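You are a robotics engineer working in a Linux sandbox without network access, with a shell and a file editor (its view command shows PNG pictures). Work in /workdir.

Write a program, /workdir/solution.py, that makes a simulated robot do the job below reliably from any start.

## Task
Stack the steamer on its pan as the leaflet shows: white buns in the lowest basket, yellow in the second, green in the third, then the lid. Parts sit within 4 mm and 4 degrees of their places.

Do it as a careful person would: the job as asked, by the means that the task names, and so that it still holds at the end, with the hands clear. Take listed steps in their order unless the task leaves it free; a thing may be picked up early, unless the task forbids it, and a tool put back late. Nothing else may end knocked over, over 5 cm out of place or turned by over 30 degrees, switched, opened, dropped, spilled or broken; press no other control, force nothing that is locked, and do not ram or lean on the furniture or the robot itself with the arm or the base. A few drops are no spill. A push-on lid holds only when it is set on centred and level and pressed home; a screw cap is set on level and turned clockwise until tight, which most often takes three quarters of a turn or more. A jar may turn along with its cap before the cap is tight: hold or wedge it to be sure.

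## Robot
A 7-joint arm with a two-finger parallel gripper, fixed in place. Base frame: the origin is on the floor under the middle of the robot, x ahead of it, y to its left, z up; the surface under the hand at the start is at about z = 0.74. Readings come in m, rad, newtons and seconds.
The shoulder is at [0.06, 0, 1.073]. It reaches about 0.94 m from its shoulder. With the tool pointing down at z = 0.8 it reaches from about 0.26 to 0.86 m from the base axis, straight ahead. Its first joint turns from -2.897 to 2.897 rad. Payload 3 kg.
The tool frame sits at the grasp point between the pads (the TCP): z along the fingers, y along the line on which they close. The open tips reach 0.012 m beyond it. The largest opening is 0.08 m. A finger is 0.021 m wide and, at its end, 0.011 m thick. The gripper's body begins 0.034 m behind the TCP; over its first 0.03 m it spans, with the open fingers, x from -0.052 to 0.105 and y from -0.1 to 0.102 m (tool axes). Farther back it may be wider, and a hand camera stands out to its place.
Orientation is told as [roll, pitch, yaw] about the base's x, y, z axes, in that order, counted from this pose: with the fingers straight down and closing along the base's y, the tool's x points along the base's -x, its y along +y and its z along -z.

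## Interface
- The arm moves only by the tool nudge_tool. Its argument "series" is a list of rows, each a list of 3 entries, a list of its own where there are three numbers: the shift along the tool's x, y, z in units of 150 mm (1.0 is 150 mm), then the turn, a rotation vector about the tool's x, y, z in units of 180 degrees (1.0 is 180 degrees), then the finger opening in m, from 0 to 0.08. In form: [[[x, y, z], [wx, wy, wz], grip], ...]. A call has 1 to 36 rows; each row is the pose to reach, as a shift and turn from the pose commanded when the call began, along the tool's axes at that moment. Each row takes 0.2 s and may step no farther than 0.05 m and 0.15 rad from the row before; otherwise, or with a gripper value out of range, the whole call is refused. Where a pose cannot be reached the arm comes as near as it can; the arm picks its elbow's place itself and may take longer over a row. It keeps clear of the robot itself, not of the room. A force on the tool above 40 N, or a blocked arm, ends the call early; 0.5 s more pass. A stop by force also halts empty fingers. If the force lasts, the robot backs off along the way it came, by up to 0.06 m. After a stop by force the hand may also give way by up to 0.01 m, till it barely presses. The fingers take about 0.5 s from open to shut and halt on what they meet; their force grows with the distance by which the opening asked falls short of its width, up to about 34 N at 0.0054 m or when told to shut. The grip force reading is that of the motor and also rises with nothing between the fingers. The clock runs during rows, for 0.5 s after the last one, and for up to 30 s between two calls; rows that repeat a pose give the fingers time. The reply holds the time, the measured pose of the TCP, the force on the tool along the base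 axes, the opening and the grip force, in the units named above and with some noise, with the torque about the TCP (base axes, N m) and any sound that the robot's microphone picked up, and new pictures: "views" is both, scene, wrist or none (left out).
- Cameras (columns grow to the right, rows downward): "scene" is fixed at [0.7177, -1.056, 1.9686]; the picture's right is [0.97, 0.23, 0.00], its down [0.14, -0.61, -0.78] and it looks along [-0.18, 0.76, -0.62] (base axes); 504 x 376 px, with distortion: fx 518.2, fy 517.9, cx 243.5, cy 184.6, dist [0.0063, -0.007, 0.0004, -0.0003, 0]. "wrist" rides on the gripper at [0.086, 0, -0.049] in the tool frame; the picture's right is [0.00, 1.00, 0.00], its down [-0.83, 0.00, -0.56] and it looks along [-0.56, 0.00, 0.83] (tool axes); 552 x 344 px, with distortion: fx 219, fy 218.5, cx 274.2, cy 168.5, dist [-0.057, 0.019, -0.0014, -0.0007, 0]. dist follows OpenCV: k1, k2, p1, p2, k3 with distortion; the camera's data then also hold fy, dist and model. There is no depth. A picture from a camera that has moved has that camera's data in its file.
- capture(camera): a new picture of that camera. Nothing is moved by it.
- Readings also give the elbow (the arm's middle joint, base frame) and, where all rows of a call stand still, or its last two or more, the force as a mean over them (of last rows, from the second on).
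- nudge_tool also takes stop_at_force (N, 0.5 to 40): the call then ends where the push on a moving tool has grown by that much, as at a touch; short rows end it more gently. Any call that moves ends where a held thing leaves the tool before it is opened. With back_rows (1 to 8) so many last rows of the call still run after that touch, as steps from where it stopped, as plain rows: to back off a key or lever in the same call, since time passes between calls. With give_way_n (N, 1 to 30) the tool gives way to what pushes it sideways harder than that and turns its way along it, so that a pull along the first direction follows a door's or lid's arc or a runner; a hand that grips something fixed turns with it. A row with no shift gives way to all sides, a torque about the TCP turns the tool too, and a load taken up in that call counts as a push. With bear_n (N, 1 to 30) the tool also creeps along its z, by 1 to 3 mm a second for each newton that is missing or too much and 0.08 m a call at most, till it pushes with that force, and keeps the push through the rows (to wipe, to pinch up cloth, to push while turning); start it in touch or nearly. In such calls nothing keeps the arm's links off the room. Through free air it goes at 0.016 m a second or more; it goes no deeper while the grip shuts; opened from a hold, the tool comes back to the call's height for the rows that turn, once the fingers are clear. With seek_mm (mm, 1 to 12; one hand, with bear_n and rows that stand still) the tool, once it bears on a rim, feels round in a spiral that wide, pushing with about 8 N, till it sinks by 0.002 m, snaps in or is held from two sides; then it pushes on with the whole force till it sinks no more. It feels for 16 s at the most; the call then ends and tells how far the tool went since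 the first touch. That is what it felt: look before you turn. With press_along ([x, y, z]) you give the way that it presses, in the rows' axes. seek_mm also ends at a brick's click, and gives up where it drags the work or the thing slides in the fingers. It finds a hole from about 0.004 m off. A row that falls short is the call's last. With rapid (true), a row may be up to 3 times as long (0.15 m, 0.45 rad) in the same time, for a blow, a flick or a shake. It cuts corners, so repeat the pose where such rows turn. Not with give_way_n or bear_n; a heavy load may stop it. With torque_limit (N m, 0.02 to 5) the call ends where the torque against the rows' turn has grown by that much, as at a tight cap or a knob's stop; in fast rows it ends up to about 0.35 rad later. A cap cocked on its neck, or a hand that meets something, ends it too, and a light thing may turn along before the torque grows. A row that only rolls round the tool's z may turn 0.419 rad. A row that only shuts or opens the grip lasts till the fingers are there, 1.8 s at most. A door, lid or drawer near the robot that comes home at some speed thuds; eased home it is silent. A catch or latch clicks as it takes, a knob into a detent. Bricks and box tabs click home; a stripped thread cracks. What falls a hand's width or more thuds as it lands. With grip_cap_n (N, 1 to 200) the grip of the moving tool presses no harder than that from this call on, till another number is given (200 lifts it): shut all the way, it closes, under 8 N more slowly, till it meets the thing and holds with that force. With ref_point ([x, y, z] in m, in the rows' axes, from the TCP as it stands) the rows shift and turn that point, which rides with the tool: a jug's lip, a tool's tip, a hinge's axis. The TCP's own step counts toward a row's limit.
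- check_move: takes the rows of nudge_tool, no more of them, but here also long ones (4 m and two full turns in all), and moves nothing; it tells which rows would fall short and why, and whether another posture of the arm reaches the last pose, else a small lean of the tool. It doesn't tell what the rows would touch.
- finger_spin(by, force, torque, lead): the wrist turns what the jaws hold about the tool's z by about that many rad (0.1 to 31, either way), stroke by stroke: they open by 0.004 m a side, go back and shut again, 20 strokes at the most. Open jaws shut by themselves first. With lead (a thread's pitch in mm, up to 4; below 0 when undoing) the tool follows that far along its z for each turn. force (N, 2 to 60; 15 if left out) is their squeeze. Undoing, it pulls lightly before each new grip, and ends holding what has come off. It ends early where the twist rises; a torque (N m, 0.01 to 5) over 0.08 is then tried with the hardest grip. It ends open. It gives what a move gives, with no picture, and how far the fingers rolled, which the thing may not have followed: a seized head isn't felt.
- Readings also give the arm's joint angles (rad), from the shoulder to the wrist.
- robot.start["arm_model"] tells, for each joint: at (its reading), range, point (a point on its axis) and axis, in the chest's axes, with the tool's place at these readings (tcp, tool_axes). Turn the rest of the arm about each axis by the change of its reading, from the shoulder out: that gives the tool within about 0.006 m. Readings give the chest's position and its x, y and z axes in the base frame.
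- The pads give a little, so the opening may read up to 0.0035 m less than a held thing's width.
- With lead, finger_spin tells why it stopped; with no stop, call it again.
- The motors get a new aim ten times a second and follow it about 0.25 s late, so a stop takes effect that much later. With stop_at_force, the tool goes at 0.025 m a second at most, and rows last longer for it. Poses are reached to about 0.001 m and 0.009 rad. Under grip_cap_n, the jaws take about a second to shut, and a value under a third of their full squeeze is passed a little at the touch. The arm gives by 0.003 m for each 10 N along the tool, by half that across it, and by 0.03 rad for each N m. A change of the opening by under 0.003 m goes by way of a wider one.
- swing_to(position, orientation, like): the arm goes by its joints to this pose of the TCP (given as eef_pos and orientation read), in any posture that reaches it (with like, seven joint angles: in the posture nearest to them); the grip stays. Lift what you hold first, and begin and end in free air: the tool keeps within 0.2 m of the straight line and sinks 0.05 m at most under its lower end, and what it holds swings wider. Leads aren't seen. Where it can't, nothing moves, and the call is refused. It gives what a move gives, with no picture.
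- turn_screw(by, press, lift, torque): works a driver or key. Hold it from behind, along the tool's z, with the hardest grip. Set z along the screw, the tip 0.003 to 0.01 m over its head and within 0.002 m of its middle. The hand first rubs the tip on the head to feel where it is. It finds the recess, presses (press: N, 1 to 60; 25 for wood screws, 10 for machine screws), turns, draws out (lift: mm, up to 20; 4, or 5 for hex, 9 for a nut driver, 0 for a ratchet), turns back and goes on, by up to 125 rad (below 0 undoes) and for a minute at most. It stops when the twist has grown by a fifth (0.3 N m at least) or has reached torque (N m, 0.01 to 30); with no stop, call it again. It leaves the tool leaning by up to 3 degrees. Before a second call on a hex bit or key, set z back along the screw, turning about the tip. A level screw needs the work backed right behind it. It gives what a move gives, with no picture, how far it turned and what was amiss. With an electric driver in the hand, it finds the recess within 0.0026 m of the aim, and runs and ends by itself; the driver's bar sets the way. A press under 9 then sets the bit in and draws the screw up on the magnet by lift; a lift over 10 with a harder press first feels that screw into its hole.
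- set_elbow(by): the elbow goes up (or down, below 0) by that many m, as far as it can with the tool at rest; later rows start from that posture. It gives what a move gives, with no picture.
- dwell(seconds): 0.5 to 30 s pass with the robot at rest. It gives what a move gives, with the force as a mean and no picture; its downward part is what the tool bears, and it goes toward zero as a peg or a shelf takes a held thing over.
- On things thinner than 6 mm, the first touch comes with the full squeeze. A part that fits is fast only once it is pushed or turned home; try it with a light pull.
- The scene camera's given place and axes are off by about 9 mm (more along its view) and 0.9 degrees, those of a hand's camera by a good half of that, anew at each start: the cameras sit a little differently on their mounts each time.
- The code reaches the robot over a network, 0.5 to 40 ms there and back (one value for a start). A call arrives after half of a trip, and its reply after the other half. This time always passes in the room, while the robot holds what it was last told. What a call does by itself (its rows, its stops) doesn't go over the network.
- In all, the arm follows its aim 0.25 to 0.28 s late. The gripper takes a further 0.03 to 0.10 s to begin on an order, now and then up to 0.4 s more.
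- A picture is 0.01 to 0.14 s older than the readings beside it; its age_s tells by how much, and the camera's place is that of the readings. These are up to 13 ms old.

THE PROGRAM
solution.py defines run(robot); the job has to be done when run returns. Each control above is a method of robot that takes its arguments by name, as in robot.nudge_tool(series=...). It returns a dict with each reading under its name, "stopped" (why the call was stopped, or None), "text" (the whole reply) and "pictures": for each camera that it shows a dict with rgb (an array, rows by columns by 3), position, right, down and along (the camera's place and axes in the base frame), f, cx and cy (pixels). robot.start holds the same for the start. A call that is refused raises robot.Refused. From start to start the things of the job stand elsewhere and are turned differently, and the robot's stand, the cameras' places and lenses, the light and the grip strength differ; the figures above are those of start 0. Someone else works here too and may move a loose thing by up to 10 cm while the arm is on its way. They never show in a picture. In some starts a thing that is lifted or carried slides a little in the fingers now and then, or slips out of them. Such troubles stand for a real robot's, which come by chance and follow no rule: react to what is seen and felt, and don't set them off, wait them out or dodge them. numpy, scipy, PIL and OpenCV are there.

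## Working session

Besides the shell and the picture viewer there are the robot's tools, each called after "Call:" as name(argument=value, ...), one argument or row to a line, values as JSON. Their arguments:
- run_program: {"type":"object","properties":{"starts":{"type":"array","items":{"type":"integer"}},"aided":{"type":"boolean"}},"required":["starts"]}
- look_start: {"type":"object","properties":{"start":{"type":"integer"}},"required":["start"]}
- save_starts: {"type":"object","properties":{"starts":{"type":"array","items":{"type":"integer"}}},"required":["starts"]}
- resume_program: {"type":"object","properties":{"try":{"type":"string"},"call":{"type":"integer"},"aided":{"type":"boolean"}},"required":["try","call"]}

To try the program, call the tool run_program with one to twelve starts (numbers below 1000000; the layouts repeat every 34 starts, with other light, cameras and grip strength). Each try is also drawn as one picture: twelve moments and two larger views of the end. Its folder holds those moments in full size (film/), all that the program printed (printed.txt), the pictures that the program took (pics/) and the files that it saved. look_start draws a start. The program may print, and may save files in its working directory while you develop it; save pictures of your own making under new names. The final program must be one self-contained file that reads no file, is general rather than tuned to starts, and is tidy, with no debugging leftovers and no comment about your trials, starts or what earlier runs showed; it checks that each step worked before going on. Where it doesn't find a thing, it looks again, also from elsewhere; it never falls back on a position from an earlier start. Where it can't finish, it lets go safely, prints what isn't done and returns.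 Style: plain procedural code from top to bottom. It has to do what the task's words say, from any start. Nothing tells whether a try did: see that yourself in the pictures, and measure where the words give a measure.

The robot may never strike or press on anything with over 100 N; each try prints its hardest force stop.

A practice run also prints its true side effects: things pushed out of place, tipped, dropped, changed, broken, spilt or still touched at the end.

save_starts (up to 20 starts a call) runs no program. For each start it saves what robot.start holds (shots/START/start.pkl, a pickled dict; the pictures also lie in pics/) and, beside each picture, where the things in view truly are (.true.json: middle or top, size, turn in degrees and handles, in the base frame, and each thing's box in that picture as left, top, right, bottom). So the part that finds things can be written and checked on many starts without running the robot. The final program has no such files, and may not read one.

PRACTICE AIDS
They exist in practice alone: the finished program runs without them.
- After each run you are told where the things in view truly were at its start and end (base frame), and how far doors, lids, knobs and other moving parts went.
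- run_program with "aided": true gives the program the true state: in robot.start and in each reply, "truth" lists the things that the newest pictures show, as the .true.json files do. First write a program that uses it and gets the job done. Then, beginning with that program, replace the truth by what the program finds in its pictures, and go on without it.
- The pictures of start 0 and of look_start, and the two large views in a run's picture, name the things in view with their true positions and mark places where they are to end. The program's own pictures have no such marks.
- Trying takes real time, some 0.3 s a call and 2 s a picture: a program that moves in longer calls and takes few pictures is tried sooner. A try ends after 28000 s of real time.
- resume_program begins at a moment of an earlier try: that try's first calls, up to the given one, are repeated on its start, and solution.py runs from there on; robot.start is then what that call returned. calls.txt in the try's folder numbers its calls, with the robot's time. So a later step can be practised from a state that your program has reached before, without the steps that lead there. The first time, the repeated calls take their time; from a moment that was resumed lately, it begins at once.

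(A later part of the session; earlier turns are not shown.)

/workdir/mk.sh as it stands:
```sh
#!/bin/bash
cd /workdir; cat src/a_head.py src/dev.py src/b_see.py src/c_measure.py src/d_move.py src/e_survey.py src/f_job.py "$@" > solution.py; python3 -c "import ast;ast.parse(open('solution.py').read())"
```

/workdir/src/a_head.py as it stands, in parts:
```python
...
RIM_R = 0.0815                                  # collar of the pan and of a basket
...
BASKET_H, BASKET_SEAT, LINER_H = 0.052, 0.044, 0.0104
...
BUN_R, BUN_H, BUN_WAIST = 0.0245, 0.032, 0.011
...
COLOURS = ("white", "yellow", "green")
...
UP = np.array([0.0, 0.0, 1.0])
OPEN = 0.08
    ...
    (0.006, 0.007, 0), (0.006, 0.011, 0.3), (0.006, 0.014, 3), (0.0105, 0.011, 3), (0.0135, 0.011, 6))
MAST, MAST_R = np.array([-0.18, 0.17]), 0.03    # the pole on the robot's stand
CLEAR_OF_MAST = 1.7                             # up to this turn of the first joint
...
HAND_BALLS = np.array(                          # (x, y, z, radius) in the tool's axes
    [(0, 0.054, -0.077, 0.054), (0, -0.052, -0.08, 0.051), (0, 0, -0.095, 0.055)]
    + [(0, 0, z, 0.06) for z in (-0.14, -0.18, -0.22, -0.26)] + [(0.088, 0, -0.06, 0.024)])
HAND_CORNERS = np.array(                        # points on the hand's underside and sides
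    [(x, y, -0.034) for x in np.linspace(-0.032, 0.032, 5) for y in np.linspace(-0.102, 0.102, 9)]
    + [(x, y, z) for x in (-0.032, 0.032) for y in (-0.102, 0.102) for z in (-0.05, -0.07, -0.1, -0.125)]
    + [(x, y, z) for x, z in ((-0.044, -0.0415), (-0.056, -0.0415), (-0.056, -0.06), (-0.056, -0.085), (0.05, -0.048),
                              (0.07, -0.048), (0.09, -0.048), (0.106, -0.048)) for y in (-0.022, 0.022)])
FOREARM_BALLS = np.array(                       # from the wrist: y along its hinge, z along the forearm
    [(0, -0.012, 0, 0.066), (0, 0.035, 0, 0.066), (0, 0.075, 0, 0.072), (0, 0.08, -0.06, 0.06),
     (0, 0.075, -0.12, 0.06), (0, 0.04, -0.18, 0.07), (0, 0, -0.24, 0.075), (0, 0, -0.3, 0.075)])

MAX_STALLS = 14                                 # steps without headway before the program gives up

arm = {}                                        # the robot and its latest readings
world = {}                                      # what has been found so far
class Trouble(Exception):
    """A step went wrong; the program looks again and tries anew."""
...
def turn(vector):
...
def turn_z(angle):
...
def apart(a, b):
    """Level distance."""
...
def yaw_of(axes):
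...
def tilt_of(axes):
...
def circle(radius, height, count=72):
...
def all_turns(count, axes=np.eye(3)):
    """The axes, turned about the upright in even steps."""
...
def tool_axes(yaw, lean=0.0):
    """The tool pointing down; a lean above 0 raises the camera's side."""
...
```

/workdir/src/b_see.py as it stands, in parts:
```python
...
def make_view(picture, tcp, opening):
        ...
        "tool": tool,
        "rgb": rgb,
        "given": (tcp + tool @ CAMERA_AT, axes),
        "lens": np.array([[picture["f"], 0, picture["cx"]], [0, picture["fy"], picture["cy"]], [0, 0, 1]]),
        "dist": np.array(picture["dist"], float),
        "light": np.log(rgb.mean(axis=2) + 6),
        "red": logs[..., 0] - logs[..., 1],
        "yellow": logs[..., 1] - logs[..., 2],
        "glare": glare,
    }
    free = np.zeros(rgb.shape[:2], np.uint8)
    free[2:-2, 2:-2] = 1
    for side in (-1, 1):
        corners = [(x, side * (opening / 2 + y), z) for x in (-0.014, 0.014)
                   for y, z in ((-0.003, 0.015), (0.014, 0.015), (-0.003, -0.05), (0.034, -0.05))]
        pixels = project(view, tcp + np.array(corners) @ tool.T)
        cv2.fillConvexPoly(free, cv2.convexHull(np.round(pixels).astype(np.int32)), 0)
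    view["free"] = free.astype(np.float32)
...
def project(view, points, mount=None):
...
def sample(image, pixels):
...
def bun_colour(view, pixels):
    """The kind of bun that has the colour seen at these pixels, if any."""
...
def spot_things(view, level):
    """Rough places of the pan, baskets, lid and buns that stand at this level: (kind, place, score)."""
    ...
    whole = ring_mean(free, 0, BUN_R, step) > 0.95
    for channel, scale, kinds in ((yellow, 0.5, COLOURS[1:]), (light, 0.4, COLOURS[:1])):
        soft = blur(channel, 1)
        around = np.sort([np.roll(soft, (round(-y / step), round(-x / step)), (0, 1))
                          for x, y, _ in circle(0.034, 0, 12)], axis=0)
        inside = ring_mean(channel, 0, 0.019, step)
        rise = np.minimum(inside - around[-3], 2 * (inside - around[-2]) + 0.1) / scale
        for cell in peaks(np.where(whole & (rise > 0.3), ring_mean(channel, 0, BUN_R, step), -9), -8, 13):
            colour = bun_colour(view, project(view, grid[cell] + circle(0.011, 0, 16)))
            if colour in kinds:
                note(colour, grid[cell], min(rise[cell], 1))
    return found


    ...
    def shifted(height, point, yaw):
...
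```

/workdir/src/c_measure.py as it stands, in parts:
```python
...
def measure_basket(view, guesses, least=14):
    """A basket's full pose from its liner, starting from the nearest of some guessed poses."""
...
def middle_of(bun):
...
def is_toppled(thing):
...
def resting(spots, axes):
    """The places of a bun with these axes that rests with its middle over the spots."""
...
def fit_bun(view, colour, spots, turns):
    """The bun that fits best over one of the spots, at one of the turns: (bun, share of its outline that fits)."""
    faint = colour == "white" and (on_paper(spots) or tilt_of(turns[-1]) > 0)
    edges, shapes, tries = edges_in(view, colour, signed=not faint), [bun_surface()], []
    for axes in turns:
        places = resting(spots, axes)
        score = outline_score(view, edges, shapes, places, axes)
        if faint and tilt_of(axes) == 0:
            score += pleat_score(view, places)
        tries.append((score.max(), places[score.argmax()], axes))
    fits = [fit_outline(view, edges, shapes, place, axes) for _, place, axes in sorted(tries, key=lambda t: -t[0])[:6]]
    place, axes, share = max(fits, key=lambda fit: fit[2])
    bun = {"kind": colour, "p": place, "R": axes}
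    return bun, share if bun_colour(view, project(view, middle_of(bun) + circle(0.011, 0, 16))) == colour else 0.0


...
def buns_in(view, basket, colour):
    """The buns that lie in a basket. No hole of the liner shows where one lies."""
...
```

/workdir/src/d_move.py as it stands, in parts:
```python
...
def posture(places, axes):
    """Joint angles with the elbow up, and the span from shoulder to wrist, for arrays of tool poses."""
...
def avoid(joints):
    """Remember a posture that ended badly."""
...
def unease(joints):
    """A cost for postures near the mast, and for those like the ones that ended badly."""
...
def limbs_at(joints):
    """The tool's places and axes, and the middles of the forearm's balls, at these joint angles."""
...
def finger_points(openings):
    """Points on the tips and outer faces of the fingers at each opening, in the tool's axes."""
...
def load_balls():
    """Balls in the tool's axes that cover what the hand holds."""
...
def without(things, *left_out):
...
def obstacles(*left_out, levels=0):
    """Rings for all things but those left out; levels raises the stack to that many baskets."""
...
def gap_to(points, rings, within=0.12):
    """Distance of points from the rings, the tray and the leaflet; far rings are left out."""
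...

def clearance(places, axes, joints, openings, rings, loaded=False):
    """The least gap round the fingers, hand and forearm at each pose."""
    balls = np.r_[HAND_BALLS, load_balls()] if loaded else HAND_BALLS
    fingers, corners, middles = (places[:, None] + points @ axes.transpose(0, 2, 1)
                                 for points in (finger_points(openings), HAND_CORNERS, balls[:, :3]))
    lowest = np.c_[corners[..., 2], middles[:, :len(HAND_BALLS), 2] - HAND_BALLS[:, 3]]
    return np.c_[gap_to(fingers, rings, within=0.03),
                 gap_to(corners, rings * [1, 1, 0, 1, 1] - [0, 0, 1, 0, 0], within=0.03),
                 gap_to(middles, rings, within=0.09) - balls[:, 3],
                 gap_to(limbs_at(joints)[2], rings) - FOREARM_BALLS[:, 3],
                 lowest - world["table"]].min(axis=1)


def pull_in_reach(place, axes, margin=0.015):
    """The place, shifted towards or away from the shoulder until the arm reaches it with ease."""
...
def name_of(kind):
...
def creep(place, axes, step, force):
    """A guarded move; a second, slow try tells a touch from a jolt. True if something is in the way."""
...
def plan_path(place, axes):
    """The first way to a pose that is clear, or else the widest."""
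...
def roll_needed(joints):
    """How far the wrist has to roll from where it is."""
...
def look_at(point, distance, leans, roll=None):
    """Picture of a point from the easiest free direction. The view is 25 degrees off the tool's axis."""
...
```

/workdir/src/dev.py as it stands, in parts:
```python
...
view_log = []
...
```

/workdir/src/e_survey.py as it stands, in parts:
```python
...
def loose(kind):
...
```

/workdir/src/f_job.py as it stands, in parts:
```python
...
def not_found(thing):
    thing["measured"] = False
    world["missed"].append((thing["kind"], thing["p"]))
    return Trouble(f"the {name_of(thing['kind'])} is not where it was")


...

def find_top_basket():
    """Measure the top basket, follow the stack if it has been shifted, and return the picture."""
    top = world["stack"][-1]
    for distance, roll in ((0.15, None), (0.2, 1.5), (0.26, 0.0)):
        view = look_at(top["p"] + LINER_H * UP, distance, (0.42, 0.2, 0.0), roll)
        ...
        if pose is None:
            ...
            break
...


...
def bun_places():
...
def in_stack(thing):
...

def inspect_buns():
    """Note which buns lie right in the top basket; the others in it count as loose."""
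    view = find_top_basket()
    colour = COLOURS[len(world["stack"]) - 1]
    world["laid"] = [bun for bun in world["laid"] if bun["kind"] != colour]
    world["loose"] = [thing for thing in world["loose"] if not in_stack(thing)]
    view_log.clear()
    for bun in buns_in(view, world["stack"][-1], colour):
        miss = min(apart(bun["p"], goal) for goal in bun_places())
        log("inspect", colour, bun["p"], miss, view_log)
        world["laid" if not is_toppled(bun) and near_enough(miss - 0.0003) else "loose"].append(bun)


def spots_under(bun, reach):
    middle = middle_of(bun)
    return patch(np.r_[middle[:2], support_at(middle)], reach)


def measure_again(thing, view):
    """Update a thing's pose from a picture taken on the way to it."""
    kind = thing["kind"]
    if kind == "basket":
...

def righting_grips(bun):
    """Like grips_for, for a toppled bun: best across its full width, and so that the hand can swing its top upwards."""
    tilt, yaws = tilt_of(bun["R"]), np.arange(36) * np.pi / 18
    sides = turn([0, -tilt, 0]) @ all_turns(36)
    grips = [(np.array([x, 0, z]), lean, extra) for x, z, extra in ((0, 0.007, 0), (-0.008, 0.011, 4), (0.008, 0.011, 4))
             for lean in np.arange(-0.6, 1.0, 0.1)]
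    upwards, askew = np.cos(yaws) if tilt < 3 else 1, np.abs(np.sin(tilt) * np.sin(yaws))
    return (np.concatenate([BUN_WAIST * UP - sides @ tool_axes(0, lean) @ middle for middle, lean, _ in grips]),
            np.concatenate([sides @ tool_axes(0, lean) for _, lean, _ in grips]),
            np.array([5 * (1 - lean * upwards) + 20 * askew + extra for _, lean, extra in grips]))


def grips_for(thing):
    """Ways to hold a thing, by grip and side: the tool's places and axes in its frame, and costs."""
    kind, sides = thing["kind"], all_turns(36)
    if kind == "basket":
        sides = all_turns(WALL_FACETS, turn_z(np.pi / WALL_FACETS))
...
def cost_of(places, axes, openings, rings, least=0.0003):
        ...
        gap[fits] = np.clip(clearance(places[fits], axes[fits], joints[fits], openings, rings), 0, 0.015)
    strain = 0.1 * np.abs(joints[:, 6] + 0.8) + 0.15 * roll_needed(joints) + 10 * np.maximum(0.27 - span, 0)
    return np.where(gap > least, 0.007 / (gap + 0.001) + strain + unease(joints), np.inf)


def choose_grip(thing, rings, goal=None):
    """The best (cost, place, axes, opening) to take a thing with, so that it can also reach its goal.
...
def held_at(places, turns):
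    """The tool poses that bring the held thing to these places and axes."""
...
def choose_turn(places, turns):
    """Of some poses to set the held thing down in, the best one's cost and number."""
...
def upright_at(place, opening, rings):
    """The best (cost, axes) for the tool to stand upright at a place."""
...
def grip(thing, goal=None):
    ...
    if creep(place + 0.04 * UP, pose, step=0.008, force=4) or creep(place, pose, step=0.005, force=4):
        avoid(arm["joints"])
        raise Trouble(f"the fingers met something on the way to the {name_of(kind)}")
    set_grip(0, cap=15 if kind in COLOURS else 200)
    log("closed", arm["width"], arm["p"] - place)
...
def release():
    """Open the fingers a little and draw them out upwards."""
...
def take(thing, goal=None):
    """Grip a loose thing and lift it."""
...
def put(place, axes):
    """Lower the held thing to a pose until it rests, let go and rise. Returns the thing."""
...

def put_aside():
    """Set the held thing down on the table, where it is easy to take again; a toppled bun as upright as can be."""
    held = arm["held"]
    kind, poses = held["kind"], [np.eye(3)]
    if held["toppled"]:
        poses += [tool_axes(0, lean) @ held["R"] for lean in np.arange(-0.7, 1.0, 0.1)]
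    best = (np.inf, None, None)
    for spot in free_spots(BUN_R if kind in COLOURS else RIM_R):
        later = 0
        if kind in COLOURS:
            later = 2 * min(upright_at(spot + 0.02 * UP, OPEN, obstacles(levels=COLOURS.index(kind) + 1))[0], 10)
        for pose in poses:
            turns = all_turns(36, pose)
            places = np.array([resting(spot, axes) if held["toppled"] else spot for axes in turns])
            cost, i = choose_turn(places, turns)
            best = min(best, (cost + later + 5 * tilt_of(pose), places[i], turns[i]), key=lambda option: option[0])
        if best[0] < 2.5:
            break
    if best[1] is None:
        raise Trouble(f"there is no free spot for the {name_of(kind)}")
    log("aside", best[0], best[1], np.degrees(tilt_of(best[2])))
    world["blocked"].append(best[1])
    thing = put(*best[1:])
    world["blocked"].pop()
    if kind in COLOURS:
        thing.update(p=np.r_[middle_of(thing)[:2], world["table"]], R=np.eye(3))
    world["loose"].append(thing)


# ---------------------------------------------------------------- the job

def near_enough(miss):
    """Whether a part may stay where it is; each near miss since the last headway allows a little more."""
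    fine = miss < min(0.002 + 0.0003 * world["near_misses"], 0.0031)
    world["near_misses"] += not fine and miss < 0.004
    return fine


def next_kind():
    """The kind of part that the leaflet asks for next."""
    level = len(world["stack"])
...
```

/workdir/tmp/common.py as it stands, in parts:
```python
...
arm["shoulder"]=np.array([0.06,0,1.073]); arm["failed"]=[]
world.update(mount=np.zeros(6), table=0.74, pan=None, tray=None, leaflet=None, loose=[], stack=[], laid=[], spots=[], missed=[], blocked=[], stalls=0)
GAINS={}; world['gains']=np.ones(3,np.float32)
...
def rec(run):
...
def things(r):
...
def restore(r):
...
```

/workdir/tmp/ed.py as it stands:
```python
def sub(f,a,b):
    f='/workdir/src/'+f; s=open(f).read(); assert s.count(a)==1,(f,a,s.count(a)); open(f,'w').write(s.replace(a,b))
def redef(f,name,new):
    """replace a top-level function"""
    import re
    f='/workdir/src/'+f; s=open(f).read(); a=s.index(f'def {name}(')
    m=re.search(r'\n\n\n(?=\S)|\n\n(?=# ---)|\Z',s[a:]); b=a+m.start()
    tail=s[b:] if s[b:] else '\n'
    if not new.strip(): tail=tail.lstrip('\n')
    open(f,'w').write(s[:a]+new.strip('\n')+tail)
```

View /workdir/tmp/a.png

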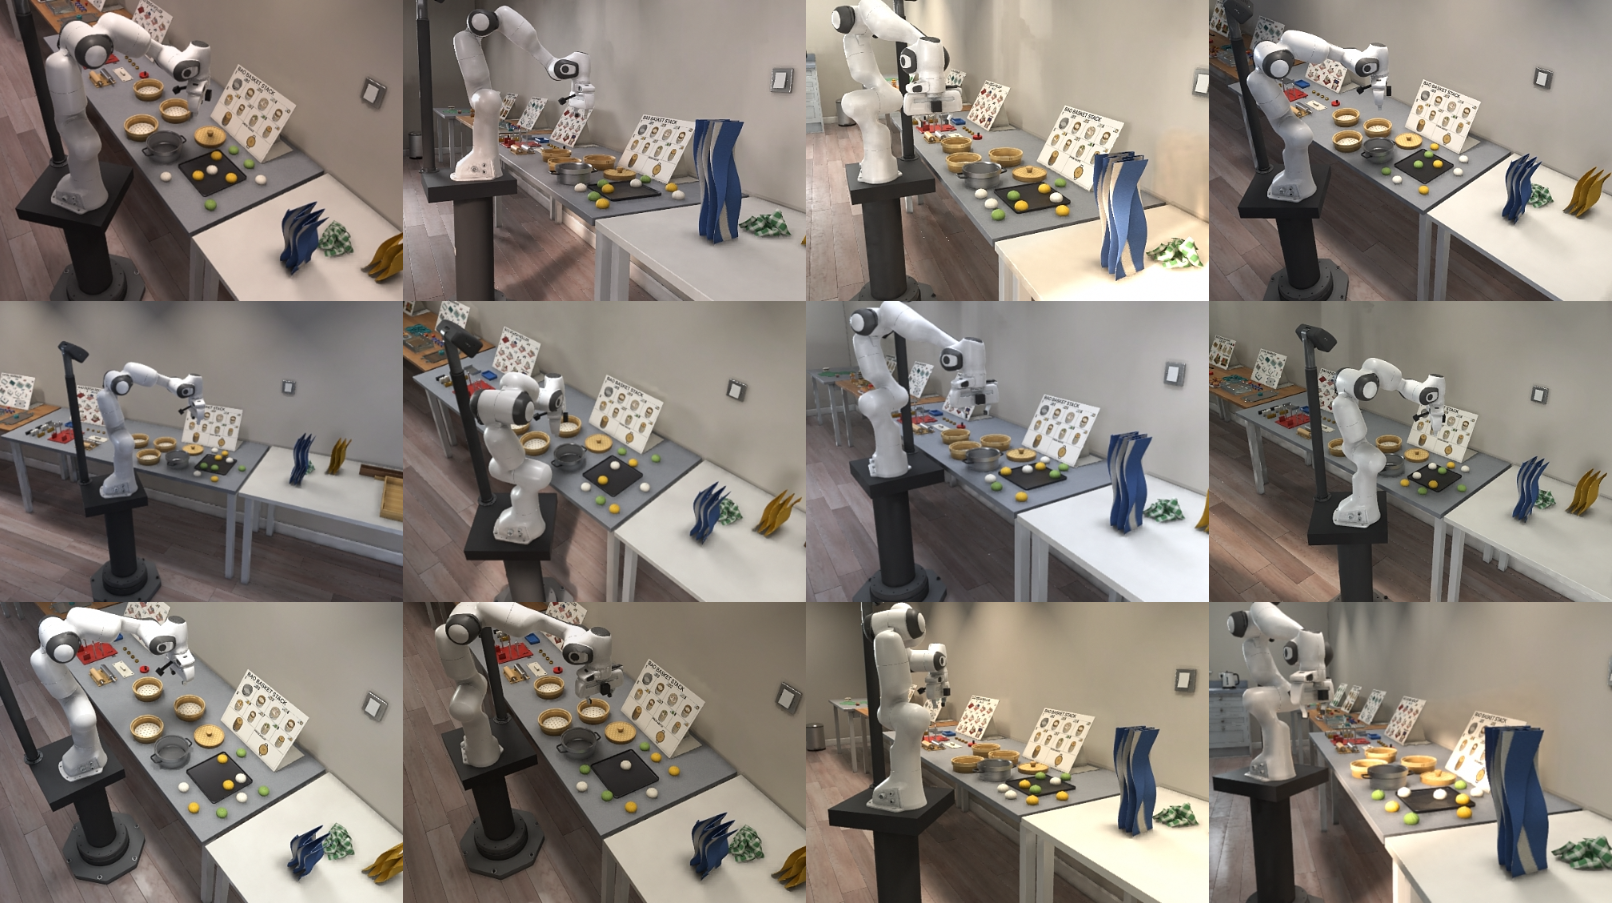

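```bash
cd /workdir && cp -r src tmp/src_044 && python3 - <<'EOF'
import sys; sys.path.insert(0,'tmp')
from ed import *
# colour
redef('b_see.py','bun_colour','''def bun_colour(view, middle):
    """The kind of bun that has the colour seen round this point, if any. Glare pales it, so the deepest tints count."""
    pixels = project(view, middle + np.r_[circle(0.011, 0, 16), circle(0.016, 0, 16)])
    red, yellow = sample(view["red"], pixels), sample(view["yellow"], pixels)
    if np.median(yellow) < 0.28:
        return "white" if abs(np.median(red)) < 0.16 else None
    if np.percentile(red, 25) < -0.05:
        return "green" if np.median(yellow) > 0.35 else None
    return "yellow" if np.percentile(yellow - red, 85) > 0.57 and 0.03 < np.percentile(red, 85) < 0.5 else None
''')
sub('b_see.py','''bun_colour(view, project(view, grid[cell] + circle(0.011, 0, 16)))''','''bun_colour(view, grid[cell])''')
sub('b_see.py','''        "glare": glare,
''','')
sub('c_measure.py','''bun_colour(view, project(view, middle_of(bun) + circle(0.011, 0, 16)))''','''bun_colour(view, middle_of(bun))''')
# another view after a miss
sub('f_job.py','''    thing["measured"] = False
''','''    avoid(arm["joints"])
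    thing["measured"] = False
''')
redef('f_job.py','find_top_basket','''def follow_top(view):
    """Measure the top basket and follow the stack if it has been shifted. True if it shows."""
    top = world["stack"][-1]
    pose = measure_basket(view, [(top["p"], top["R"])], least=8)
    if pose is None:
        spotted = [(place, top["R"]) for kind, place, _ in spot_things(view, top["p"][2]) if kind == "basket"]
        pose = measure_basket(view, spotted, least=8)
    if pose is None or abs(pose[0][2] - top["p"][2]) > 0.015:
        return False
    if apart(pose[0], top["p"]) > 0.006:
        twist = turn_z(yaw_of(pose[1] @ top["R"].T))
        for thing in [world["pan"]] + world["stack"][:-1] + world["laid"]:
            thing["p"] = np.r_[pose[0][:2], top["p"][2]] + twist @ (thing["p"] - top["p"])
            thing["R"] = twist @ thing["R"]
    top.update(p=np.r_[pose[0][:2], top["p"][2]], R=turn_z(yaw_of(pose[1])))
    return True
''')
redef('f_job.py','inspect_buns','''def inspect_buns():
    """Note which buns lie right in the top basket; the others in it count as loose."""
    top, colour = world["stack"][-1], COLOURS[len(world["stack"]) - 1]
    world["loose"] = [thing for thing in world["loose"] if not in_stack(thing)]
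    elsewhere = sum(thing["kind"] == colour and thing.get("score", 1) > 0.5 for thing in world["loose"])
    looks = []
    view_log.clear()
    for distance, roll in ((0.15, None), (0.15, 2.2), (0.2, 0.7), (0.26, -0.8)):
        view = look_at(top["p"] + LINER_H * UP, distance, (0.42, 0.2, 0.0), roll)
        if follow_top(view):
            looks.append(buns_in(view, top, colour))
            if len(looks[-1]) + elsewhere >= 3:
                break
    if not looks:
        raise Trouble("the top basket is not in sight")
    world["laid"] = [bun for bun in world["laid"] if bun["kind"] != colour]
    for bun in max(looks, key=len):
        miss = min(apart(bun["p"], goal) for goal in bun_places())
        log("inspect", colour, bun["p"], miss, len(looks), view_log)
        world["laid" if not is_toppled(bun) and near_enough(miss - 0.0003) else "loose"].append(bun)
''')
# righting
redef('f_job.py','righting_grips','''def righting_grips(bun):
    """Like grips_for, for a toppled bun: best across its full width, and so that the hand can swing its top upwards."""
    tilt, yaws = tilt_of(bun["R"]), np.arange(36) * np.pi / 18
    sides = turn([0, -tilt, 0]) @ all_turns(36)
    grips = [(np.array([x, 0, z]), lean, extra) for x, z, extra in ((0, 0.007, 0), (-0.008, 0.011, 4), (0.008, 0.011, 4))
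             for lean in np.arange(-0.65, 1.0, 0.1)]

    def cost(lean):
        upwards = np.cos(yaws) if tilt < 3 else np.sign(lean)
        swing = upwards * (lean - np.where(upwards > 0, RIGHTING_LEANS[0], RIGHTING_LEANS[-1]))
        return 8 * np.maximum(tilt - swing - 0.7, 0) + 20 * np.abs(np.sin(tilt) * np.sin(yaws))

    return (np.concatenate([BUN_WAIST * UP - sides @ tool_axes(0, lean) @ middle for middle, lean, _ in grips]),
            np.concatenate([sides @ tool_axes(0, lean) for _, lean, _ in grips]),
            np.array([cost(lean) + extra for _, lean, extra in grips]))
''')
sub('a_head.py','''MAST, MAST_R''','''RIGHTING_LEANS = np.arange(-9, 16) / 10         # of the hand, as it lets go of a toppled bun
MAST, MAST_R''')
sub('a_head.py','MAX_STALLS = 14 ','MAX_STALLS = 18 ')
redef('d_move.py','clearance','''def over_table(places, axes):
    """The hand's height over the table at each pose."""
    corners, middles = (places[:, 2:] + axes[:, 2] @ points.T for points in (HAND_CORNERS, HAND_BALLS[:, :3]))
    return np.c_[corners, middles - HAND_BALLS[:, 3]].min(axis=1) - world["table"]


def clearance(places, axes, joints, openings, rings, loaded=False):
    """The least gap round the fingers, hand and forearm at each pose."""
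    balls = np.r_[HAND_BALLS, load_balls()] if loaded else HAND_BALLS
    fingers, corners, middles = (places[:, None] + points @ axes.transpose(0, 2, 1)
                                 for points in (finger_points(openings), HAND_CORNERS, balls[:, :3]))
    forearm = limbs_at(joints)[2]
    return np.c_[gap_to(fingers, rings, within=0.03),
                 gap_to(corners, rings * [1, 1, 0, 1, 1] - [0, 0, 1, 0, 0], within=0.03),
                 gap_to(middles, rings, within=0.09) - balls[:, 3],
                 np.minimum(gap_to(forearm, rings), forearm[..., 2] - world["table"]) - FOREARM_BALLS[:, 3],
                 over_table(places, axes)].min(axis=1)
''')
sub('f_job.py','''    strain = 0.1 * np.abs(joints[:, 6] + 0.8) + 0.15 * roll_needed(joints) + 10 * np.maximum(0.27 - span, 0)
    return np.where(gap > least, 0.007 / (gap + 0.001) + strain + unease(joints), np.inf)''',
'''    strain = 0.1 * np.abs(joints[:, 6] + 0.8) + 0.15 * roll_needed(joints) + 10 * np.maximum(0.27 - span, 0)
    wrists = (places - 0.26 * axes[..., 2])[:, None, :2]
    known = np.array([world["pan"]["p"][:2], arm["shoulder"][:2]] + world["area"])
    straying = 40 * np.maximum(np.linalg.norm(wrists - known, axis=2).min(axis=1) - 0.15, 0) * (axes[:, 2, 2] > -0.6)
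    return np.where(gap > least, 0.007 / (gap + 0.001) + strain + straying + unease(joints), np.inf)''')
redef('f_job.py','put_aside','''def put_aside():
    """Set the held thing down on the table, where it is easy to take again."""
    kind, turns = arm["held"]["kind"], all_turns(36)
    if arm["held"]["toppled"]:
        return right_bun()
    best = (np.inf, None, None)
    for spot in free_spots(BUN_R if kind in COLOURS else RIM_R):
        cost, i = choose_turn(spot, turns)
        if kind in COLOURS:
            cost += 2 * min(upright_at(spot + 0.02 * UP, OPEN, obstacles(levels=COLOURS.index(kind) + 1))[0], 10)
        best = min(best, (cost, spot, turns[i]), key=lambda option: option[0])
        if best[0] < 2.5:
            break
    if best[1] is None:
        raise Trouble(f"there is no free spot for the {name_of(kind)}")
    log("aside", best[0], best[1])
    world["blocked"].append(best[1])
    world["loose"].append(put(*best[1:]))
    world["blocked"].pop()


def right_bun():
    """Swing the toppled bun's top upwards and let go as low as the hand can get, so that it rocks onto its base."""
    held, ways = arm["held"], []
    poses = [tool_axes(0, lean) @ held["R"] for lean in RIGHTING_LEANS]
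    for spot in free_spots(0.06) or free_spots(BUN_R):
        for pose in sorted(poses, key=tilt_of)[:10]:
            turns = all_turns(36, pose)
            places = np.array([resting(spot, axes) for axes in turns])
            fall = max(0.008 - over_table(*held_at(places, turns)).min(), 0.003)
            cost, i = choose_turn(places + fall * UP, turns)
            cost += 10 * max(tilt_of(pose) - 0.6, 0) + 100 * fall
            ways.append((cost, places[i] + fall * UP, turns[i], spot))
    cost, place, axes, spot = min(ways, key=lambda way: way[0], default=[np.inf] * 4)
    if not np.isfinite(cost):
        raise Trouble(f"there is no free spot for the {name_of(held['kind'])}")
    log("righting", cost, place, np.degrees(tilt_of(axes)), "fall", place[2] - resting(spot, axes)[2], "lean", np.degrees(tilt_of(-held_at(place, axes)[1])))
    world["blocked"].append(spot)
    tool, pose = held_at(place, axes)
    travel(pull_in_reach(tool + 0.05 * UP, pose, margin=0.001), pose)
    if creep(tool, pose, step=0.004, force=3) and arm["p"][2] > tool[2] + 0.01:
        avoid(arm["joints"])
        raise Trouble(f"the {name_of(held['kind'])} does not go down")
    release()
    world["blocked"].pop()
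    world["loose"].append({"kind": held["kind"], "p": spot - 0.018 * axes[:, 2] * [1, 1, 0], "R": np.eye(3)})
''')
EOF
./mk.sh; python3 tmp/lint.py; sed -i 's/blocked=\[\], stalls=0)/blocked=[], near_misses=0, area=[])/' tmp/common.py
cat > tmp/r1.py <<'EOF'
exec(open('/workdir/tmp/common.py').read())
import collections
rng=np.random.default_rng(0)
for run in sorted(d.split('/')[-1] for d in glob.glob('runs/04[34]*'))[::2]:
    R=[r for r in rec(run) if r['name']=='capture' and r['by'][1:3]==['grip','take'] and 'add_bun' in r['by']]
    for tilt in (152,180,93):
        r=R[rng.integers(len(R))]; restore(r); world['blocked']=[]; arm['failed']=[]
        world['loose']=[dict(t) for t in world['loose']]
        b=min(world['loose'],key=lambda t:apart(t['p'],arm['p']))
        b['R']=turn_z(rng.uniform(0,6.3))@turn([0,np.radians(tilt),0]); b['p']=resting(b['p'].copy(),b['R'])
        t0=time.time(); cost,off,ax,op=choose_grip(b,obstacles(b))
        if not np.isfinite(cost): print(run,tilt,'no grip'); continue
        pose=b['R']@ax; place=b['p']+b['R']@off
        arm['held']=dict(kind=b['kind'],p=(b['p']-place)@pose,R=pose.T@b['R'],toppled=True,width=.046); world['loose']=without(world['loose'],b)
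        arm['p']=pull_in_reach(place+.07*UP,pose,.001); arm['R']=pose; arm['joints']=posture(arm['p'][None],pose[None])[0][0]
        L=[]
        log=lambda *a: L.append(a)
        def travel(p,R):
            c=plan_path(p,R); L.append((len(c),c[-1].round(1))); raise Trouble('ok')
        try: right_bun()
        except Trouble as e:
            a=L[0]; print(run[-3:],len(world['stack']),tilt,'grip %.1f lean %.0f'%(cost,np.degrees(np.arcsin(pose[2,0]))),'| cost %.1f tilt %.0f fall %.3f lean %.0f'%(a[1],a[3],a[5],a[7]),a[2][:2].round(2),L[-1][:2],e,'%.1fs'%(time.time()-t0))
EOF
python3 tmp/r1.py 2>&1 | cut -c1-200 | head -40
```

```text
undefined RESUME in run
unused ['copy', 'run', 'time']
197 3 152 grip 6.9 lean 14 | cost 13.5 tilt 103 fall 0.003 lean 34 [-0.26  0.48] (5, array([ 2.1,  0.5,  0. ,  2.1,  1.1,  0.6, -2.2])) ok 6.1s
197 2 180 grip 4.3 lean -32 | cost 9.7 tilt 63 fall 0.037 lean 86 [0.02 0.44] (5, array([ 1.9,  0.9,  0. ,  1.7, -0.6,  2. , -0.3])) ok 5.8s
197 1 93 grip 0.6 lean -26 | cost 1.0 tilt 33 fall 0.003 lean 34 [0.02 0.43] (5, array([ 1.7,  0.2,  0. ,  2.6, -1.4,  0.6, -0.6])) ok 2.8s
199 1 152 grip 1.9 lean -26 | cost 8.1 tilt 75 fall 0.003 lean 52 [0.13 0.57] (5, array([ 1.7,  0.6,  0. ,  1.9, -1. ,  1.2, -0.6])) ok 1.3s
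199 2 180 grip 4.2 lean -32 | cost 10.2 tilt 63 fall 0.037 lean 86 [0.28 0.67] (5, array([ 1.5,  1. ,  0. ,  1.5, -1.6,  1.5, -0.7])) ok 2.4s
199 2 93 grip 0.8 lean 32 | cost 6.1 tilt 44 fall 0.034 lean 80 [0.12 0.53] (5, array([1.3, 1.2, 0. , 1. , 0.5, 2.3, 0.4])) ok 2.6s
201 2 152 grip 10.7 lean 26 | cost 14.7 tilt 92 fall 0.037 lean 86 [0.56 0.25] (5, array([ 0.8,  1.1,  0. ,  1.2, -0.8,  2.2, -0.6])) ok 2.5s
201 3 180 grip 4.3 lean -32 | cost 9.5 tilt 63 fall 0.037 lean 86 [0.55 0.37] (5, array([ 1. ,  0.9,  0. ,  1.6, -1.3,  1.7, -0.6])) ok 3.6s
201 2 93 grip 0.8 lean 43 | cost 1.0 tilt 33 fall 0.003 lean 17 [0.56 0.36] (1, array([ 0.6,  0.5,  0. ,  2.1,  0.6,  0.3, -1.1])) ok 2.6s
203 3 152 grip 0.8 lean -26 | cost 5.9 tilt 40 fall 0.040 lean 86 [0.28 0.69] (5, array([ 1.5,  1.2,  0. ,  1.2, -1.4,  1.6, -0.8])) ok 4.4s
203 3 180 grip 4.2 lean -32 | cost 9.7 tilt 63 fall 0.037 lean 86 [0.28 0.69] (5, array([ 1.5,  1.2,  0. ,  1.2, -1.4,  1.6, -0.8])) ok 4.9s
203 1 93 grip 0.9 lean -3 | cost 1.8 tilt 39 fall 0.003 lean 52 [0.18 0.56] (5, array([1.3, 1. , 0. , 1.2, 0.2, 1.8, 0.2])) ok 1.7s
205 1 152 grip 2.5 lean -14 | cost 8.1 tilt 57 fall 0.032 lean 80 [ 0.42 -0.03] (5, array([ 0.5,  0.4,  0. ,  2.7, -1.4,  1.4, -0.2])) ok 1.7s
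205 1 180 grip 4.2 lean -32 | cost 10.2 tilt 68 fall 0.031 lean 80 [ 0.42 -0.03] (5, array([ 0.5,  0.4,  0. ,  2.7, -1.4,  1.4, -0.2])) ok 1.6s
205 1 93 grip 1.0 lean -3 | cost 2.0 tilt 39 fall 0.003 lean 52 [ 0.42 -0.03] (5, array([ 0.2,  0.2,  0. ,  2.7, -1.5,  0.9, -0.3])) ok 1.8s
140 1 152 grip 2.2 lean -14 | cost 8.0 tilt 52 fall 0.038 lean 86 [0.1  0.45] (5, array([ 1.9,  0.6,  0. ,  2.3, -1.4,  1.6, -0.3])) ok 1.9s
140 1 180 grip 5.3 lean -32 | cost 9.9 tilt 63 fall 0.037 lean 86 [0.1  0.44] (5, array([ 1.9,  0.6,  0. ,  2.3, -1.4,  1.6, -0.3])) ok 1.7s
140 2 93 grip 5.1 lean 14 | cost 4.0 tilt 34 fall 0.029 lean 74 [0.11 0.63] (5, array([ 1.8,  0.9,  0. ,  1.5, -1.1,  1.6, -0.7])) ok 2.1s
153 3 152 grip 3.3 lean -9 | cost 8.6 tilt 57 fall 0.038 lean 86 [-0.05  0.61] (5, array([ 2.1,  1.1,  0. ,  1.3, -1.1,  1.9, -0.7])) ok 4.7s
153 3 180 grip 4.5 lean -26 | cost 10.4 tilt 68 fall 0.037 lean 86 [-0.05  0.61] (5, array([ 2.1,  1.1,  0. ,  1.3, -1.1,  1.9, -0.7])) ok 4.2s
153 3 93 grip 0.7 lean 32 | cost 5.7 tilt 39 fall 0.040 lean 86 [-0.17  0.54] (5, array([1.7, 1.1, 0. , 1.2, 0.9, 2.1, 0.6])) ok 4.5s
t31 2 152 grip 3.8 lean -32 | cost 5.4 tilt 35 fall 0.041 lean 86 [0.55 0.25] (5, array([ 0.8,  1.1,  0. ,  1.2, -0.8,  2.2, -0.6])) ok 2.4s
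t31 2 180 grip 4.5 lean -32 | cost 9.7 tilt 63 fall 0.037 lean 86 [0.56 0.25] (5, array([ 0.8,  1.1,  0. ,  1.2, -0.8,  2.2, -0.6])) ok 2.4s
t31 2 93 grip 0.5 lean 32 | cost 1.1 tilt 33 fall 0.003 lean 29 [0.56 0.36] (1, array([ 0.6,  0.5,  0. ,  2.1,  1.2,  0.4, -1.9])) ok 2.3s
t46 2 152 grip 1.7 lean -26 | cost 6.1 tilt 40 fall 0.040 lean 86 [0.1  0.49] (5, array([ 1.8,  0.9,  0. ,  1.5, -0.7,  2. , -0.4])) ok 3.1s
t46 2 180 grip 4.1 lean -32 | cost 9.7 tilt 63 fall 0.037 lean 86 [0.1  0.49] (5, array([ 1.8,  0.9,  0. ,  1.5, -0.7,  2. , -0.4])) ok 2.9s
t46 2 93 grip 0.8 lean 14 | cost 3.2 tilt 44 fall 0.005 lean 34 [0.04 0.49] (5, array([ 1.6,  0.5,  0. ,  2. ,  0.1,  1.2, -3. ])) ok 2.5s
```

```bash
cd /workdir && python3 - <<'EOF'
import sys; sys.path.insert(0,'tmp')
from ed import *
sub('f_job.py','''        swing = upwards * (lean - np.where(upwards > 0, RIGHTING_LEANS[0], RIGHTING_LEANS[-1]))
        return 8 * np.maximum(tilt - swing - 0.7, 0) + 20 * np.abs(np.sin(tilt) * np.sin(yaws))''',
'''        swing = upwards * (lean - np.where(upwards > 0, RIGHTING_LEANS[0], RIGHTING_LEANS[-1]))
        return 8 * np.maximum(tilt - swing - 0.7, 0) + 2 * (1 - lean * upwards) + 20 * np.abs(np.sin(tilt) * np.sin(yaws))''')
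sub('f_job.py','''            cost += 10 * max(tilt_of(pose) - 0.6, 0) + 100 * fall''','''            cost += 100 * fall + np.interp(tilt_of(pose), (0.6, 0.95, 1.25, np.pi), (0, 3, 14, 24))''')
sub('a_head.py','np.arange(-9, 16) / 10 ','np.arange(-9, 17) / 10 ')
EOF
cat > tmp/exp7.py <<'EOF'

MAX_STALLS = 20
LAST = {}
def add_bun(colour):
    colour = LAST.setdefault("colour", COLOURS[int(abs(world["pan"]["p"][0]) * 1e6) % 3])
    bun = min(loose(colour), key=lambda thing: apart(thing["p"], LAST.get("p", arm["p"])))
    take(bun)
    T = arm["truth"]["things"] if isinstance(arm["truth"], dict) else arm["truth"]
    t = min((t for t in T if t["name"].endswith("bun")), key=lambda t: apart(t["centre"], arm["p"]))
    log("TEST took", colour, "believed", np.degrees(tilt_of(bun["R"])), "true", t.get("tilt", 0))
    held = arm["held"]
    if not held["toppled"]:
        flip = turn([0, np.pi, 0])
        held.update(toppled=True, p=held["p"] + held["R"] @ (0.024 * UP), R=held["R"] @ flip)
        log("TEST toppling")
    put_aside()
    LAST["p"] = world["loose"][-1]["p"]
EOF
./mk.sh tmp/exp7.py
```

```text
(no output)
```

Call:
run_program(
  starts=[200,203,205],
  aided=true,
)

```text
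start 200: the program ran to its end; ended at 1000 s after 595 calls; force stops 0; side effects: none; picture: runs/045_start200/film.png
truly, at the start (base frame, m): steamer pan middle [0.419, 0.36, 0.775], turned -43.0 degrees; steamer basket middle [0.259, 0.488, 0.766], turned -51.0 degrees; white bun middle [0.588, 0.213, 0.76], turned 118.0 degrees; white bun middle [0.675, 0.2, 0.76], turned -51.0 degrees; white bun middle [0.738, 0.402, 0.756], turned 18.0 degrees; steamer basket middle [0.138, 0.708, 0.766], turned 63.0 degrees; yellow bun middle [0.449, 0.188, 0.756], turned -149.0 degrees; yellow bun middle [0.806, 0.186, 0.756], turned 38.0 degrees; yellow bun middle [0.647, 0.371, 0.76], turned 72.0 degrees; steamer basket middle [0.384, 0.65, 0.766], turned 51.0 degrees; green bun middle [0.522, 0.144, 0.756], turned -78.0 degrees; green bun middle [0.598, 0.322, 0.76], turned 39.0 degrees; green bun middle [0.807, 0.306, 0.756], turned -121.0 degrees; woven lid middle [0.566, 0.511, 0.763], turned -40.0 degrees; bun tray middle [0.647, 0.272, 0.746], turned -45.0 degrees
truly, at the end (base frame, m): steamer pan middle [0.419, 0.36, 0.775], turned -43.0 degrees; steamer basket middle [0.419, 0.36, 0.828], turned -43.0 degrees; white bun middle [0.588, 0.213, 0.76], turned 118.0 degrees; white bun middle [0.675, 0.2, 0.76], turned -51.0 degrees; white bun middle [0.738, 0.402, 0.756], turned 18.0 degrees; steamer basket middle [0.138, 0.708, 0.766], turned 63.0 degrees; yellow bun middle [0.449, 0.188, 0.756], turned -149.0 degrees; yellow bun middle [0.806, 0.186, 0.756], turned 38.0 degrees; yellow bun middle [0.647, 0.371, 0.76], turned 72.0 degrees; steamer basket middle [0.384, 0.65, 0.766], turned 51.0 degrees; green bun middle [0.522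, 0.144, 0.756], turned -78.0 degrees; green bun middle [0.304, 0.416, 0.756], turned 155.0 degrees; green bun middle [0.807, 0.306, 0.756], turned -121.0 degrees; woven lid middle [0.566, 0.511, 0.763], turned -40.0 degrees
Looking again: the green bun is not where it was.
Looking again: the green bun is not where it was.
Looking again: the green bun is not where it was.
Looking again: the green bun is not where it was.
Looking again: the green bun is not where it was.
Looking again: the green bun is not where it was.
Looking again: the green bun is not where it was.
Looking again: the green bun is not where it was.
Looking again: the green bun is not where it was.
Not done. Not in place: 2 basket(s), 1 lid(s), 3 green bun(s), 3 yellow bun(s), 3 white bun(s).

start 203: the program ran to its end; ended at 929 s after 557 calls; force stops 0; side effects: none; picture: runs/045_start203/film.png
truly, at the start (base frame, m): steamer pan middle [0.342, 0.414, 0.775], turned -48.0 degrees; steamer basket middle [0.178, 0.553, 0.766], turned -53.0 degrees; white bun middle [0.477, 0.343, 0.76], turned -45.0 degrees; white bun middle [0.629, 0.282, 0.76], turned -127.0 degrees; white bun middle [0.672, 0.471, 0.756], turned -46.0 degrees; steamer basket middle [0.084, 0.803, 0.766], turned 134.0 degrees; yellow bun middle [0.527, 0.293, 0.76], turned -28.0 degrees; yellow bun middle [0.389, 0.257, 0.756], turned -49.0 degrees; yellow bun middle [0.622, 0.555, 0.756], turned 39.0 degrees; steamer basket middle [0.33, 0.737, 0.766], turned 29.0 degrees; green bun middle [0.47, 0.204, 0.756], turned -131.0 degrees; green bun middle [0.784, 0.423, 0.756], turned -88.0 degrees; green bun middle [0.559, 0.411, 0.76], turned -166.0 degrees; woven lid middle [0.476, 0.576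, 0.763], turned -47.0 degrees; bun tray middle [0.576, 0.343, 0.746], turned -45.0 degrees
truly, at the end (base frame, m): steamer pan middle [0.342, 0.414, 0.775], turned -48.0 degrees; steamer basket middle [0.342, 0.413, 0.828], turned -48.0 degrees; white bun middle [0.477, 0.343, 0.76], turned -45.0 degrees; white bun middle [0.629, 0.282, 0.76], turned -127.0 degrees; white bun middle [0.672, 0.471, 0.756], turned -46.0 degrees; steamer basket middle [0.084, 0.803, 0.766], turned 134.0 degrees; yellow bun middle [0.527, 0.293, 0.76], turned -28.0 degrees; yellow bun middle [0.389, 0.257, 0.756], turned -49.0 degrees; yellow bun middle [0.622, 0.555, 0.756], turned 39.0 degrees; steamer basket middle [0.333, 0.806, 0.766], turned 33.0 degrees; green bun middle [0.47, 0.204, 0.756], turned -131.0 degrees; green bun middle [0.784, 0.423, 0.756], turned -88.0 degrees; green bun middle [0.27, 0.644, 0.756], turned -18.0 degrees; woven lid middle [0.476, 0.576, 0.763], turned -47.0 degrees
Looking again: the green bun is not where it was.
Looking again: the green bun is not where it was.
Looking again: the green bun is not where it was.
Looking again: the green bun is not where it was.
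Looking again: the green bun is not where it was.
Looking again: the green bun is not where it was.
Looking again: the green bun is not where it was.
Looking again: the green bun is not where it was.
Not done. Not in place: 2 basket(s), 1 lid(s), 3 green bun(s), 3 yellow bun(s), 3 white bun(s).

start 205: the program ran to its end; ended at 1113 s after 657 calls; force stops 0; side effects: none; picture: runs/045_start205/film.png
truly, at the start (base frame, m): steamer pan middle [0.379, -0.245, 0.775], turned -95.0 degrees; steamer basket middle [0.425, -0.037, 0.766], turned -85.0 degrees; white bun middle [0.343, -0.398, 0.756], turned 121.0 degrees; white bun middle [0.582, -0.429, 0.76], turned -156.0 degrees; white bun middle [0.644, -0.632, 0.756], turned -87.0 degrees; steamer basket middle [0.481, 0.218, 0.766], turned -132.0 degrees; yellow bun middle [0.43, -0.465, 0.76], turned -73.0 degrees; yellow bun middle [0.326, -0.618, 0.756], turned -60.0 degrees; yellow bun middle [0.69, -0.529, 0.756], turned 85.0 degrees; steamer basket middle [0.618, -0.027, 0.766], turned 93.0 degrees; green bun middle [0.339, -0.526, 0.756], turned -105.0 degrees; green bun middle [0.45, -0.386, 0.76], turned -96.0 degrees; green bun middle [0.667, -0.372, 0.756], turned -123.0 degrees; woven lid middle [0.611, -0.243, 0.763], turned -89.0 degrees; bun tray middle [0.5, -0.465, 0.746], turned -90.0 degrees
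truly, at the end (base frame, m): steamer pan middle [0.379, -0.245, 0.775], turned -95.0 degrees; steamer basket middle [0.379, -0.245, 0.828], turned -95.0 degrees; white bun middle [0.414, -0.067, 0.756], turned 14.0 degrees; white bun middle [0.582, -0.429, 0.76], turned -156.0 degrees; white bun middle [0.644, -0.632, 0.756], turned -87.0 degrees; steamer basket middle [0.481, 0.218, 0.766], turned -132.0 degrees; yellow bun middle [0.43, -0.465, 0.76], turned -73.0 degrees; yellow bun middle [0.326, -0.618, 0.756], turned -60.0 degrees; yellow bun middle [0.69, -0.529, 0.756], turned 85.0 degrees; steamer basket middle [0.618, -0.027, 0.766], turned 93.0 degrees; green bun middle [0.339, -0.526, 0.756], turned -105.0 degrees; green bun middle [0.45, -0.386, 0.76], turned -96.0 degrees; green bun middle [0.667, -0.372, 0.756], turned -123.0 degrees; woven lid middle [0.611, -0.243, 0.763], turned -89.0 degrees
Looking again: the basket is not where it was.
Looking again: the white bun is not where it was.
Looking again: the arm was held up.
Looking again: the white bun is not where it was.
Looking again: the white bun is not where it was.
Looking again: the arm was held up.
Looking again: the white bun is not where it was.
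Looking again: the white bun is not where it was.
Looking again: the white bun is not where it was.
Looking again: the white bun is not where it was.
Not done. Not in place: 2 basket(s), 1 lid(s), 3 green bun(s), 3 yellow bun(s), 3 white bun(s).
```

```bash
cd /workdir && cat > tmp/r2.py <<'EOF'
exec(open('/workdir/tmp/common.py').read())
for run in sorted(d.split('/')[-1] for d in glob.glob(f'runs/{sys.argv[1]}*')):
    R=rec(run); out=[]
    for i,r in enumerate(R):
        if r['by'][1:4]==['set_grip','release','right_bun'] or r['by'][:3]==['set_grip','release','right_bun']:
            if r['args']['series'][0][2]>.07: continue
            b=lambda r,p: min((t for t in things(r) if t['name'].endswith('bun')),key=lambda t:apart(t['centre'],p),default=None)
            p=R[i-1]['reply']['eef_pos']; a=b(R[i-1],p)
            if a is None: continue
            later=[b(x,p) for x in R[i+3:i+10] if b(x,p) and b(x,p)['name']==a['name']]
            z=min(later[::-1],key=lambda t:apart(t['centre'],p)//.1) if later else None
            out.append(f"{a.get('tilt',0)}@{1000*(a['centre'][2]-.74):.0f}->"+(f"{z.get('tilt',0)}/{1000*apart(z['centre'],a['centre']):.0f}mm" if z else '?'))
    print(run,' '.join(out))
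EOF
python3 tmp/r2.py 045 | cut -c1-600; grep -h "TEST took" runs/045*/log.txt | awk '{printf "%d/%s ", $7,$9}'; echo; grep -h -B4 "held up" runs/045_start205/log.txt | cut -c1-230
```

```text
045_start200 57@27->0/31mm 57@28->0/36mm 63@28->0/32mm 69@28->0/43mm 80@28->151/37mm 45@65->0/21mm 51@32->0/16mm 51@30->0/23mm 69@27->0/51mm 75@27->0/36mm 57@27->0/34mm
045_start203 52@28->0/16mm 57@28->0/40mm 57@28->0/43mm 52@29->0/14mm 57@28->0/24mm 51@29->0/23mm 52@29->0/14mm 51@37->0/25mm 51@27->0/17mm 52@30->0/17mm 53@27->0/18mm
045_start205 63@28->0/37mm 52@31->0/17mm 46@27->0/35mm 46@29->0/28mm 74@27->0/46mm 46@37->0/28mm 75@28->0/34mm 75@31->0/29mm 46@27->0/21mm 46@27->0/17mm 68@28->0/54mm 46@28->0/30mm 46@28->0/31mm
0/0 0/0 0/0 0/0 0/0 152/151 0/0 0/0 0/0 0/0 0/0 0/0 0/0 0/0 0/0 0/0 0/0 0/0 0/0 0/0 0/0 0/0 0/1 0/0 0/0 0/0 0/0 0/0 0/0 0/0 0/0 0/0 0/0 0/0 0/0 
[305] #177 TEST toppling
[305] #177 righting 21.5615 [0.4358 0.0163 0.7774] 128.579 fall 0.0078 lean 34.3801
[305] #177 way 4 0.0019 0.0856 [[0.44, -0.067, 0.871], [0.44, -0.067, 0.871], [0.437, 0.018, 0.871], [0.437, 0.018, 0.871], [0.437, 0.018, 0.822]]
[308] #178 REFUSED it found no way there; nothing moved [-0.072  -0.0552  0.      2.7709  1.2195  0.6174 -2.3876]
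[308] #178 TROUBLE the arm was held up
--
[720] #418 TEST took white believed 0.0 true 0
[720] #418 TEST toppling
[720] #418 righting 19.1639 [ 0.4196 -0.0848  0.7707] 111.3107 fall 0.003 lean 28.6512
[720] #418 REFUSED it found no way there; nothing moved [-0.123   0.1952  0.      2.5719 -0.5116  0.7992 -3.5243]
[720] #418 TROUBLE the arm was held up
```

```bash
cd /workdir && python3 - <<'EOF'
import sys; sys.path.insert(0,'tmp')
from ed import *
sub('f_job.py','''    world["loose"].append({"kind": held["kind"], "p": spot - 0.018 * axes[:, 2] * [1, 1, 0], "R": np.eye(3)})''',
'''    world["loose"].append({"kind": held["kind"], "p": spot, "R": np.eye(3)})
    raise Trouble(f"the {name_of(held['kind'])} may have rolled")''')
sub('f_job.py','(0.6, 0.95, 1.25, np.pi), (0, 3, 14, 24)','(0.7, 1.05, 1.35, np.pi), (0, 3, 14, 24)')
s=open('tmp/exp7.py').read()
s=s.replace('''        flip = turn([0, np.pi, 0])
        held.update(toppled=True, p=held["p"] + held["R"] @ (0.024 * UP), R=held["R"] @ flip)''','''        fake = tool_axes(0, 2.75).T
        held.update(toppled=True, p=held["p"] + (held["R"] - fake) @ (BUN_WAIST * UP), R=fake)''')
s=s.replace('''    put_aside()
    LAST["p"] = world["loose"][-1]["p"]''','''    try: put_aside()
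    finally: LAST["p"] = world["loose"][-1]["p"]''').replace("MAX_STALLS = 20","MAX_STALLS = 14")
open('tmp/exp7.py','w').write(s)
EOF
./mk.sh tmp/exp7.py
```

```text
(no output)
```

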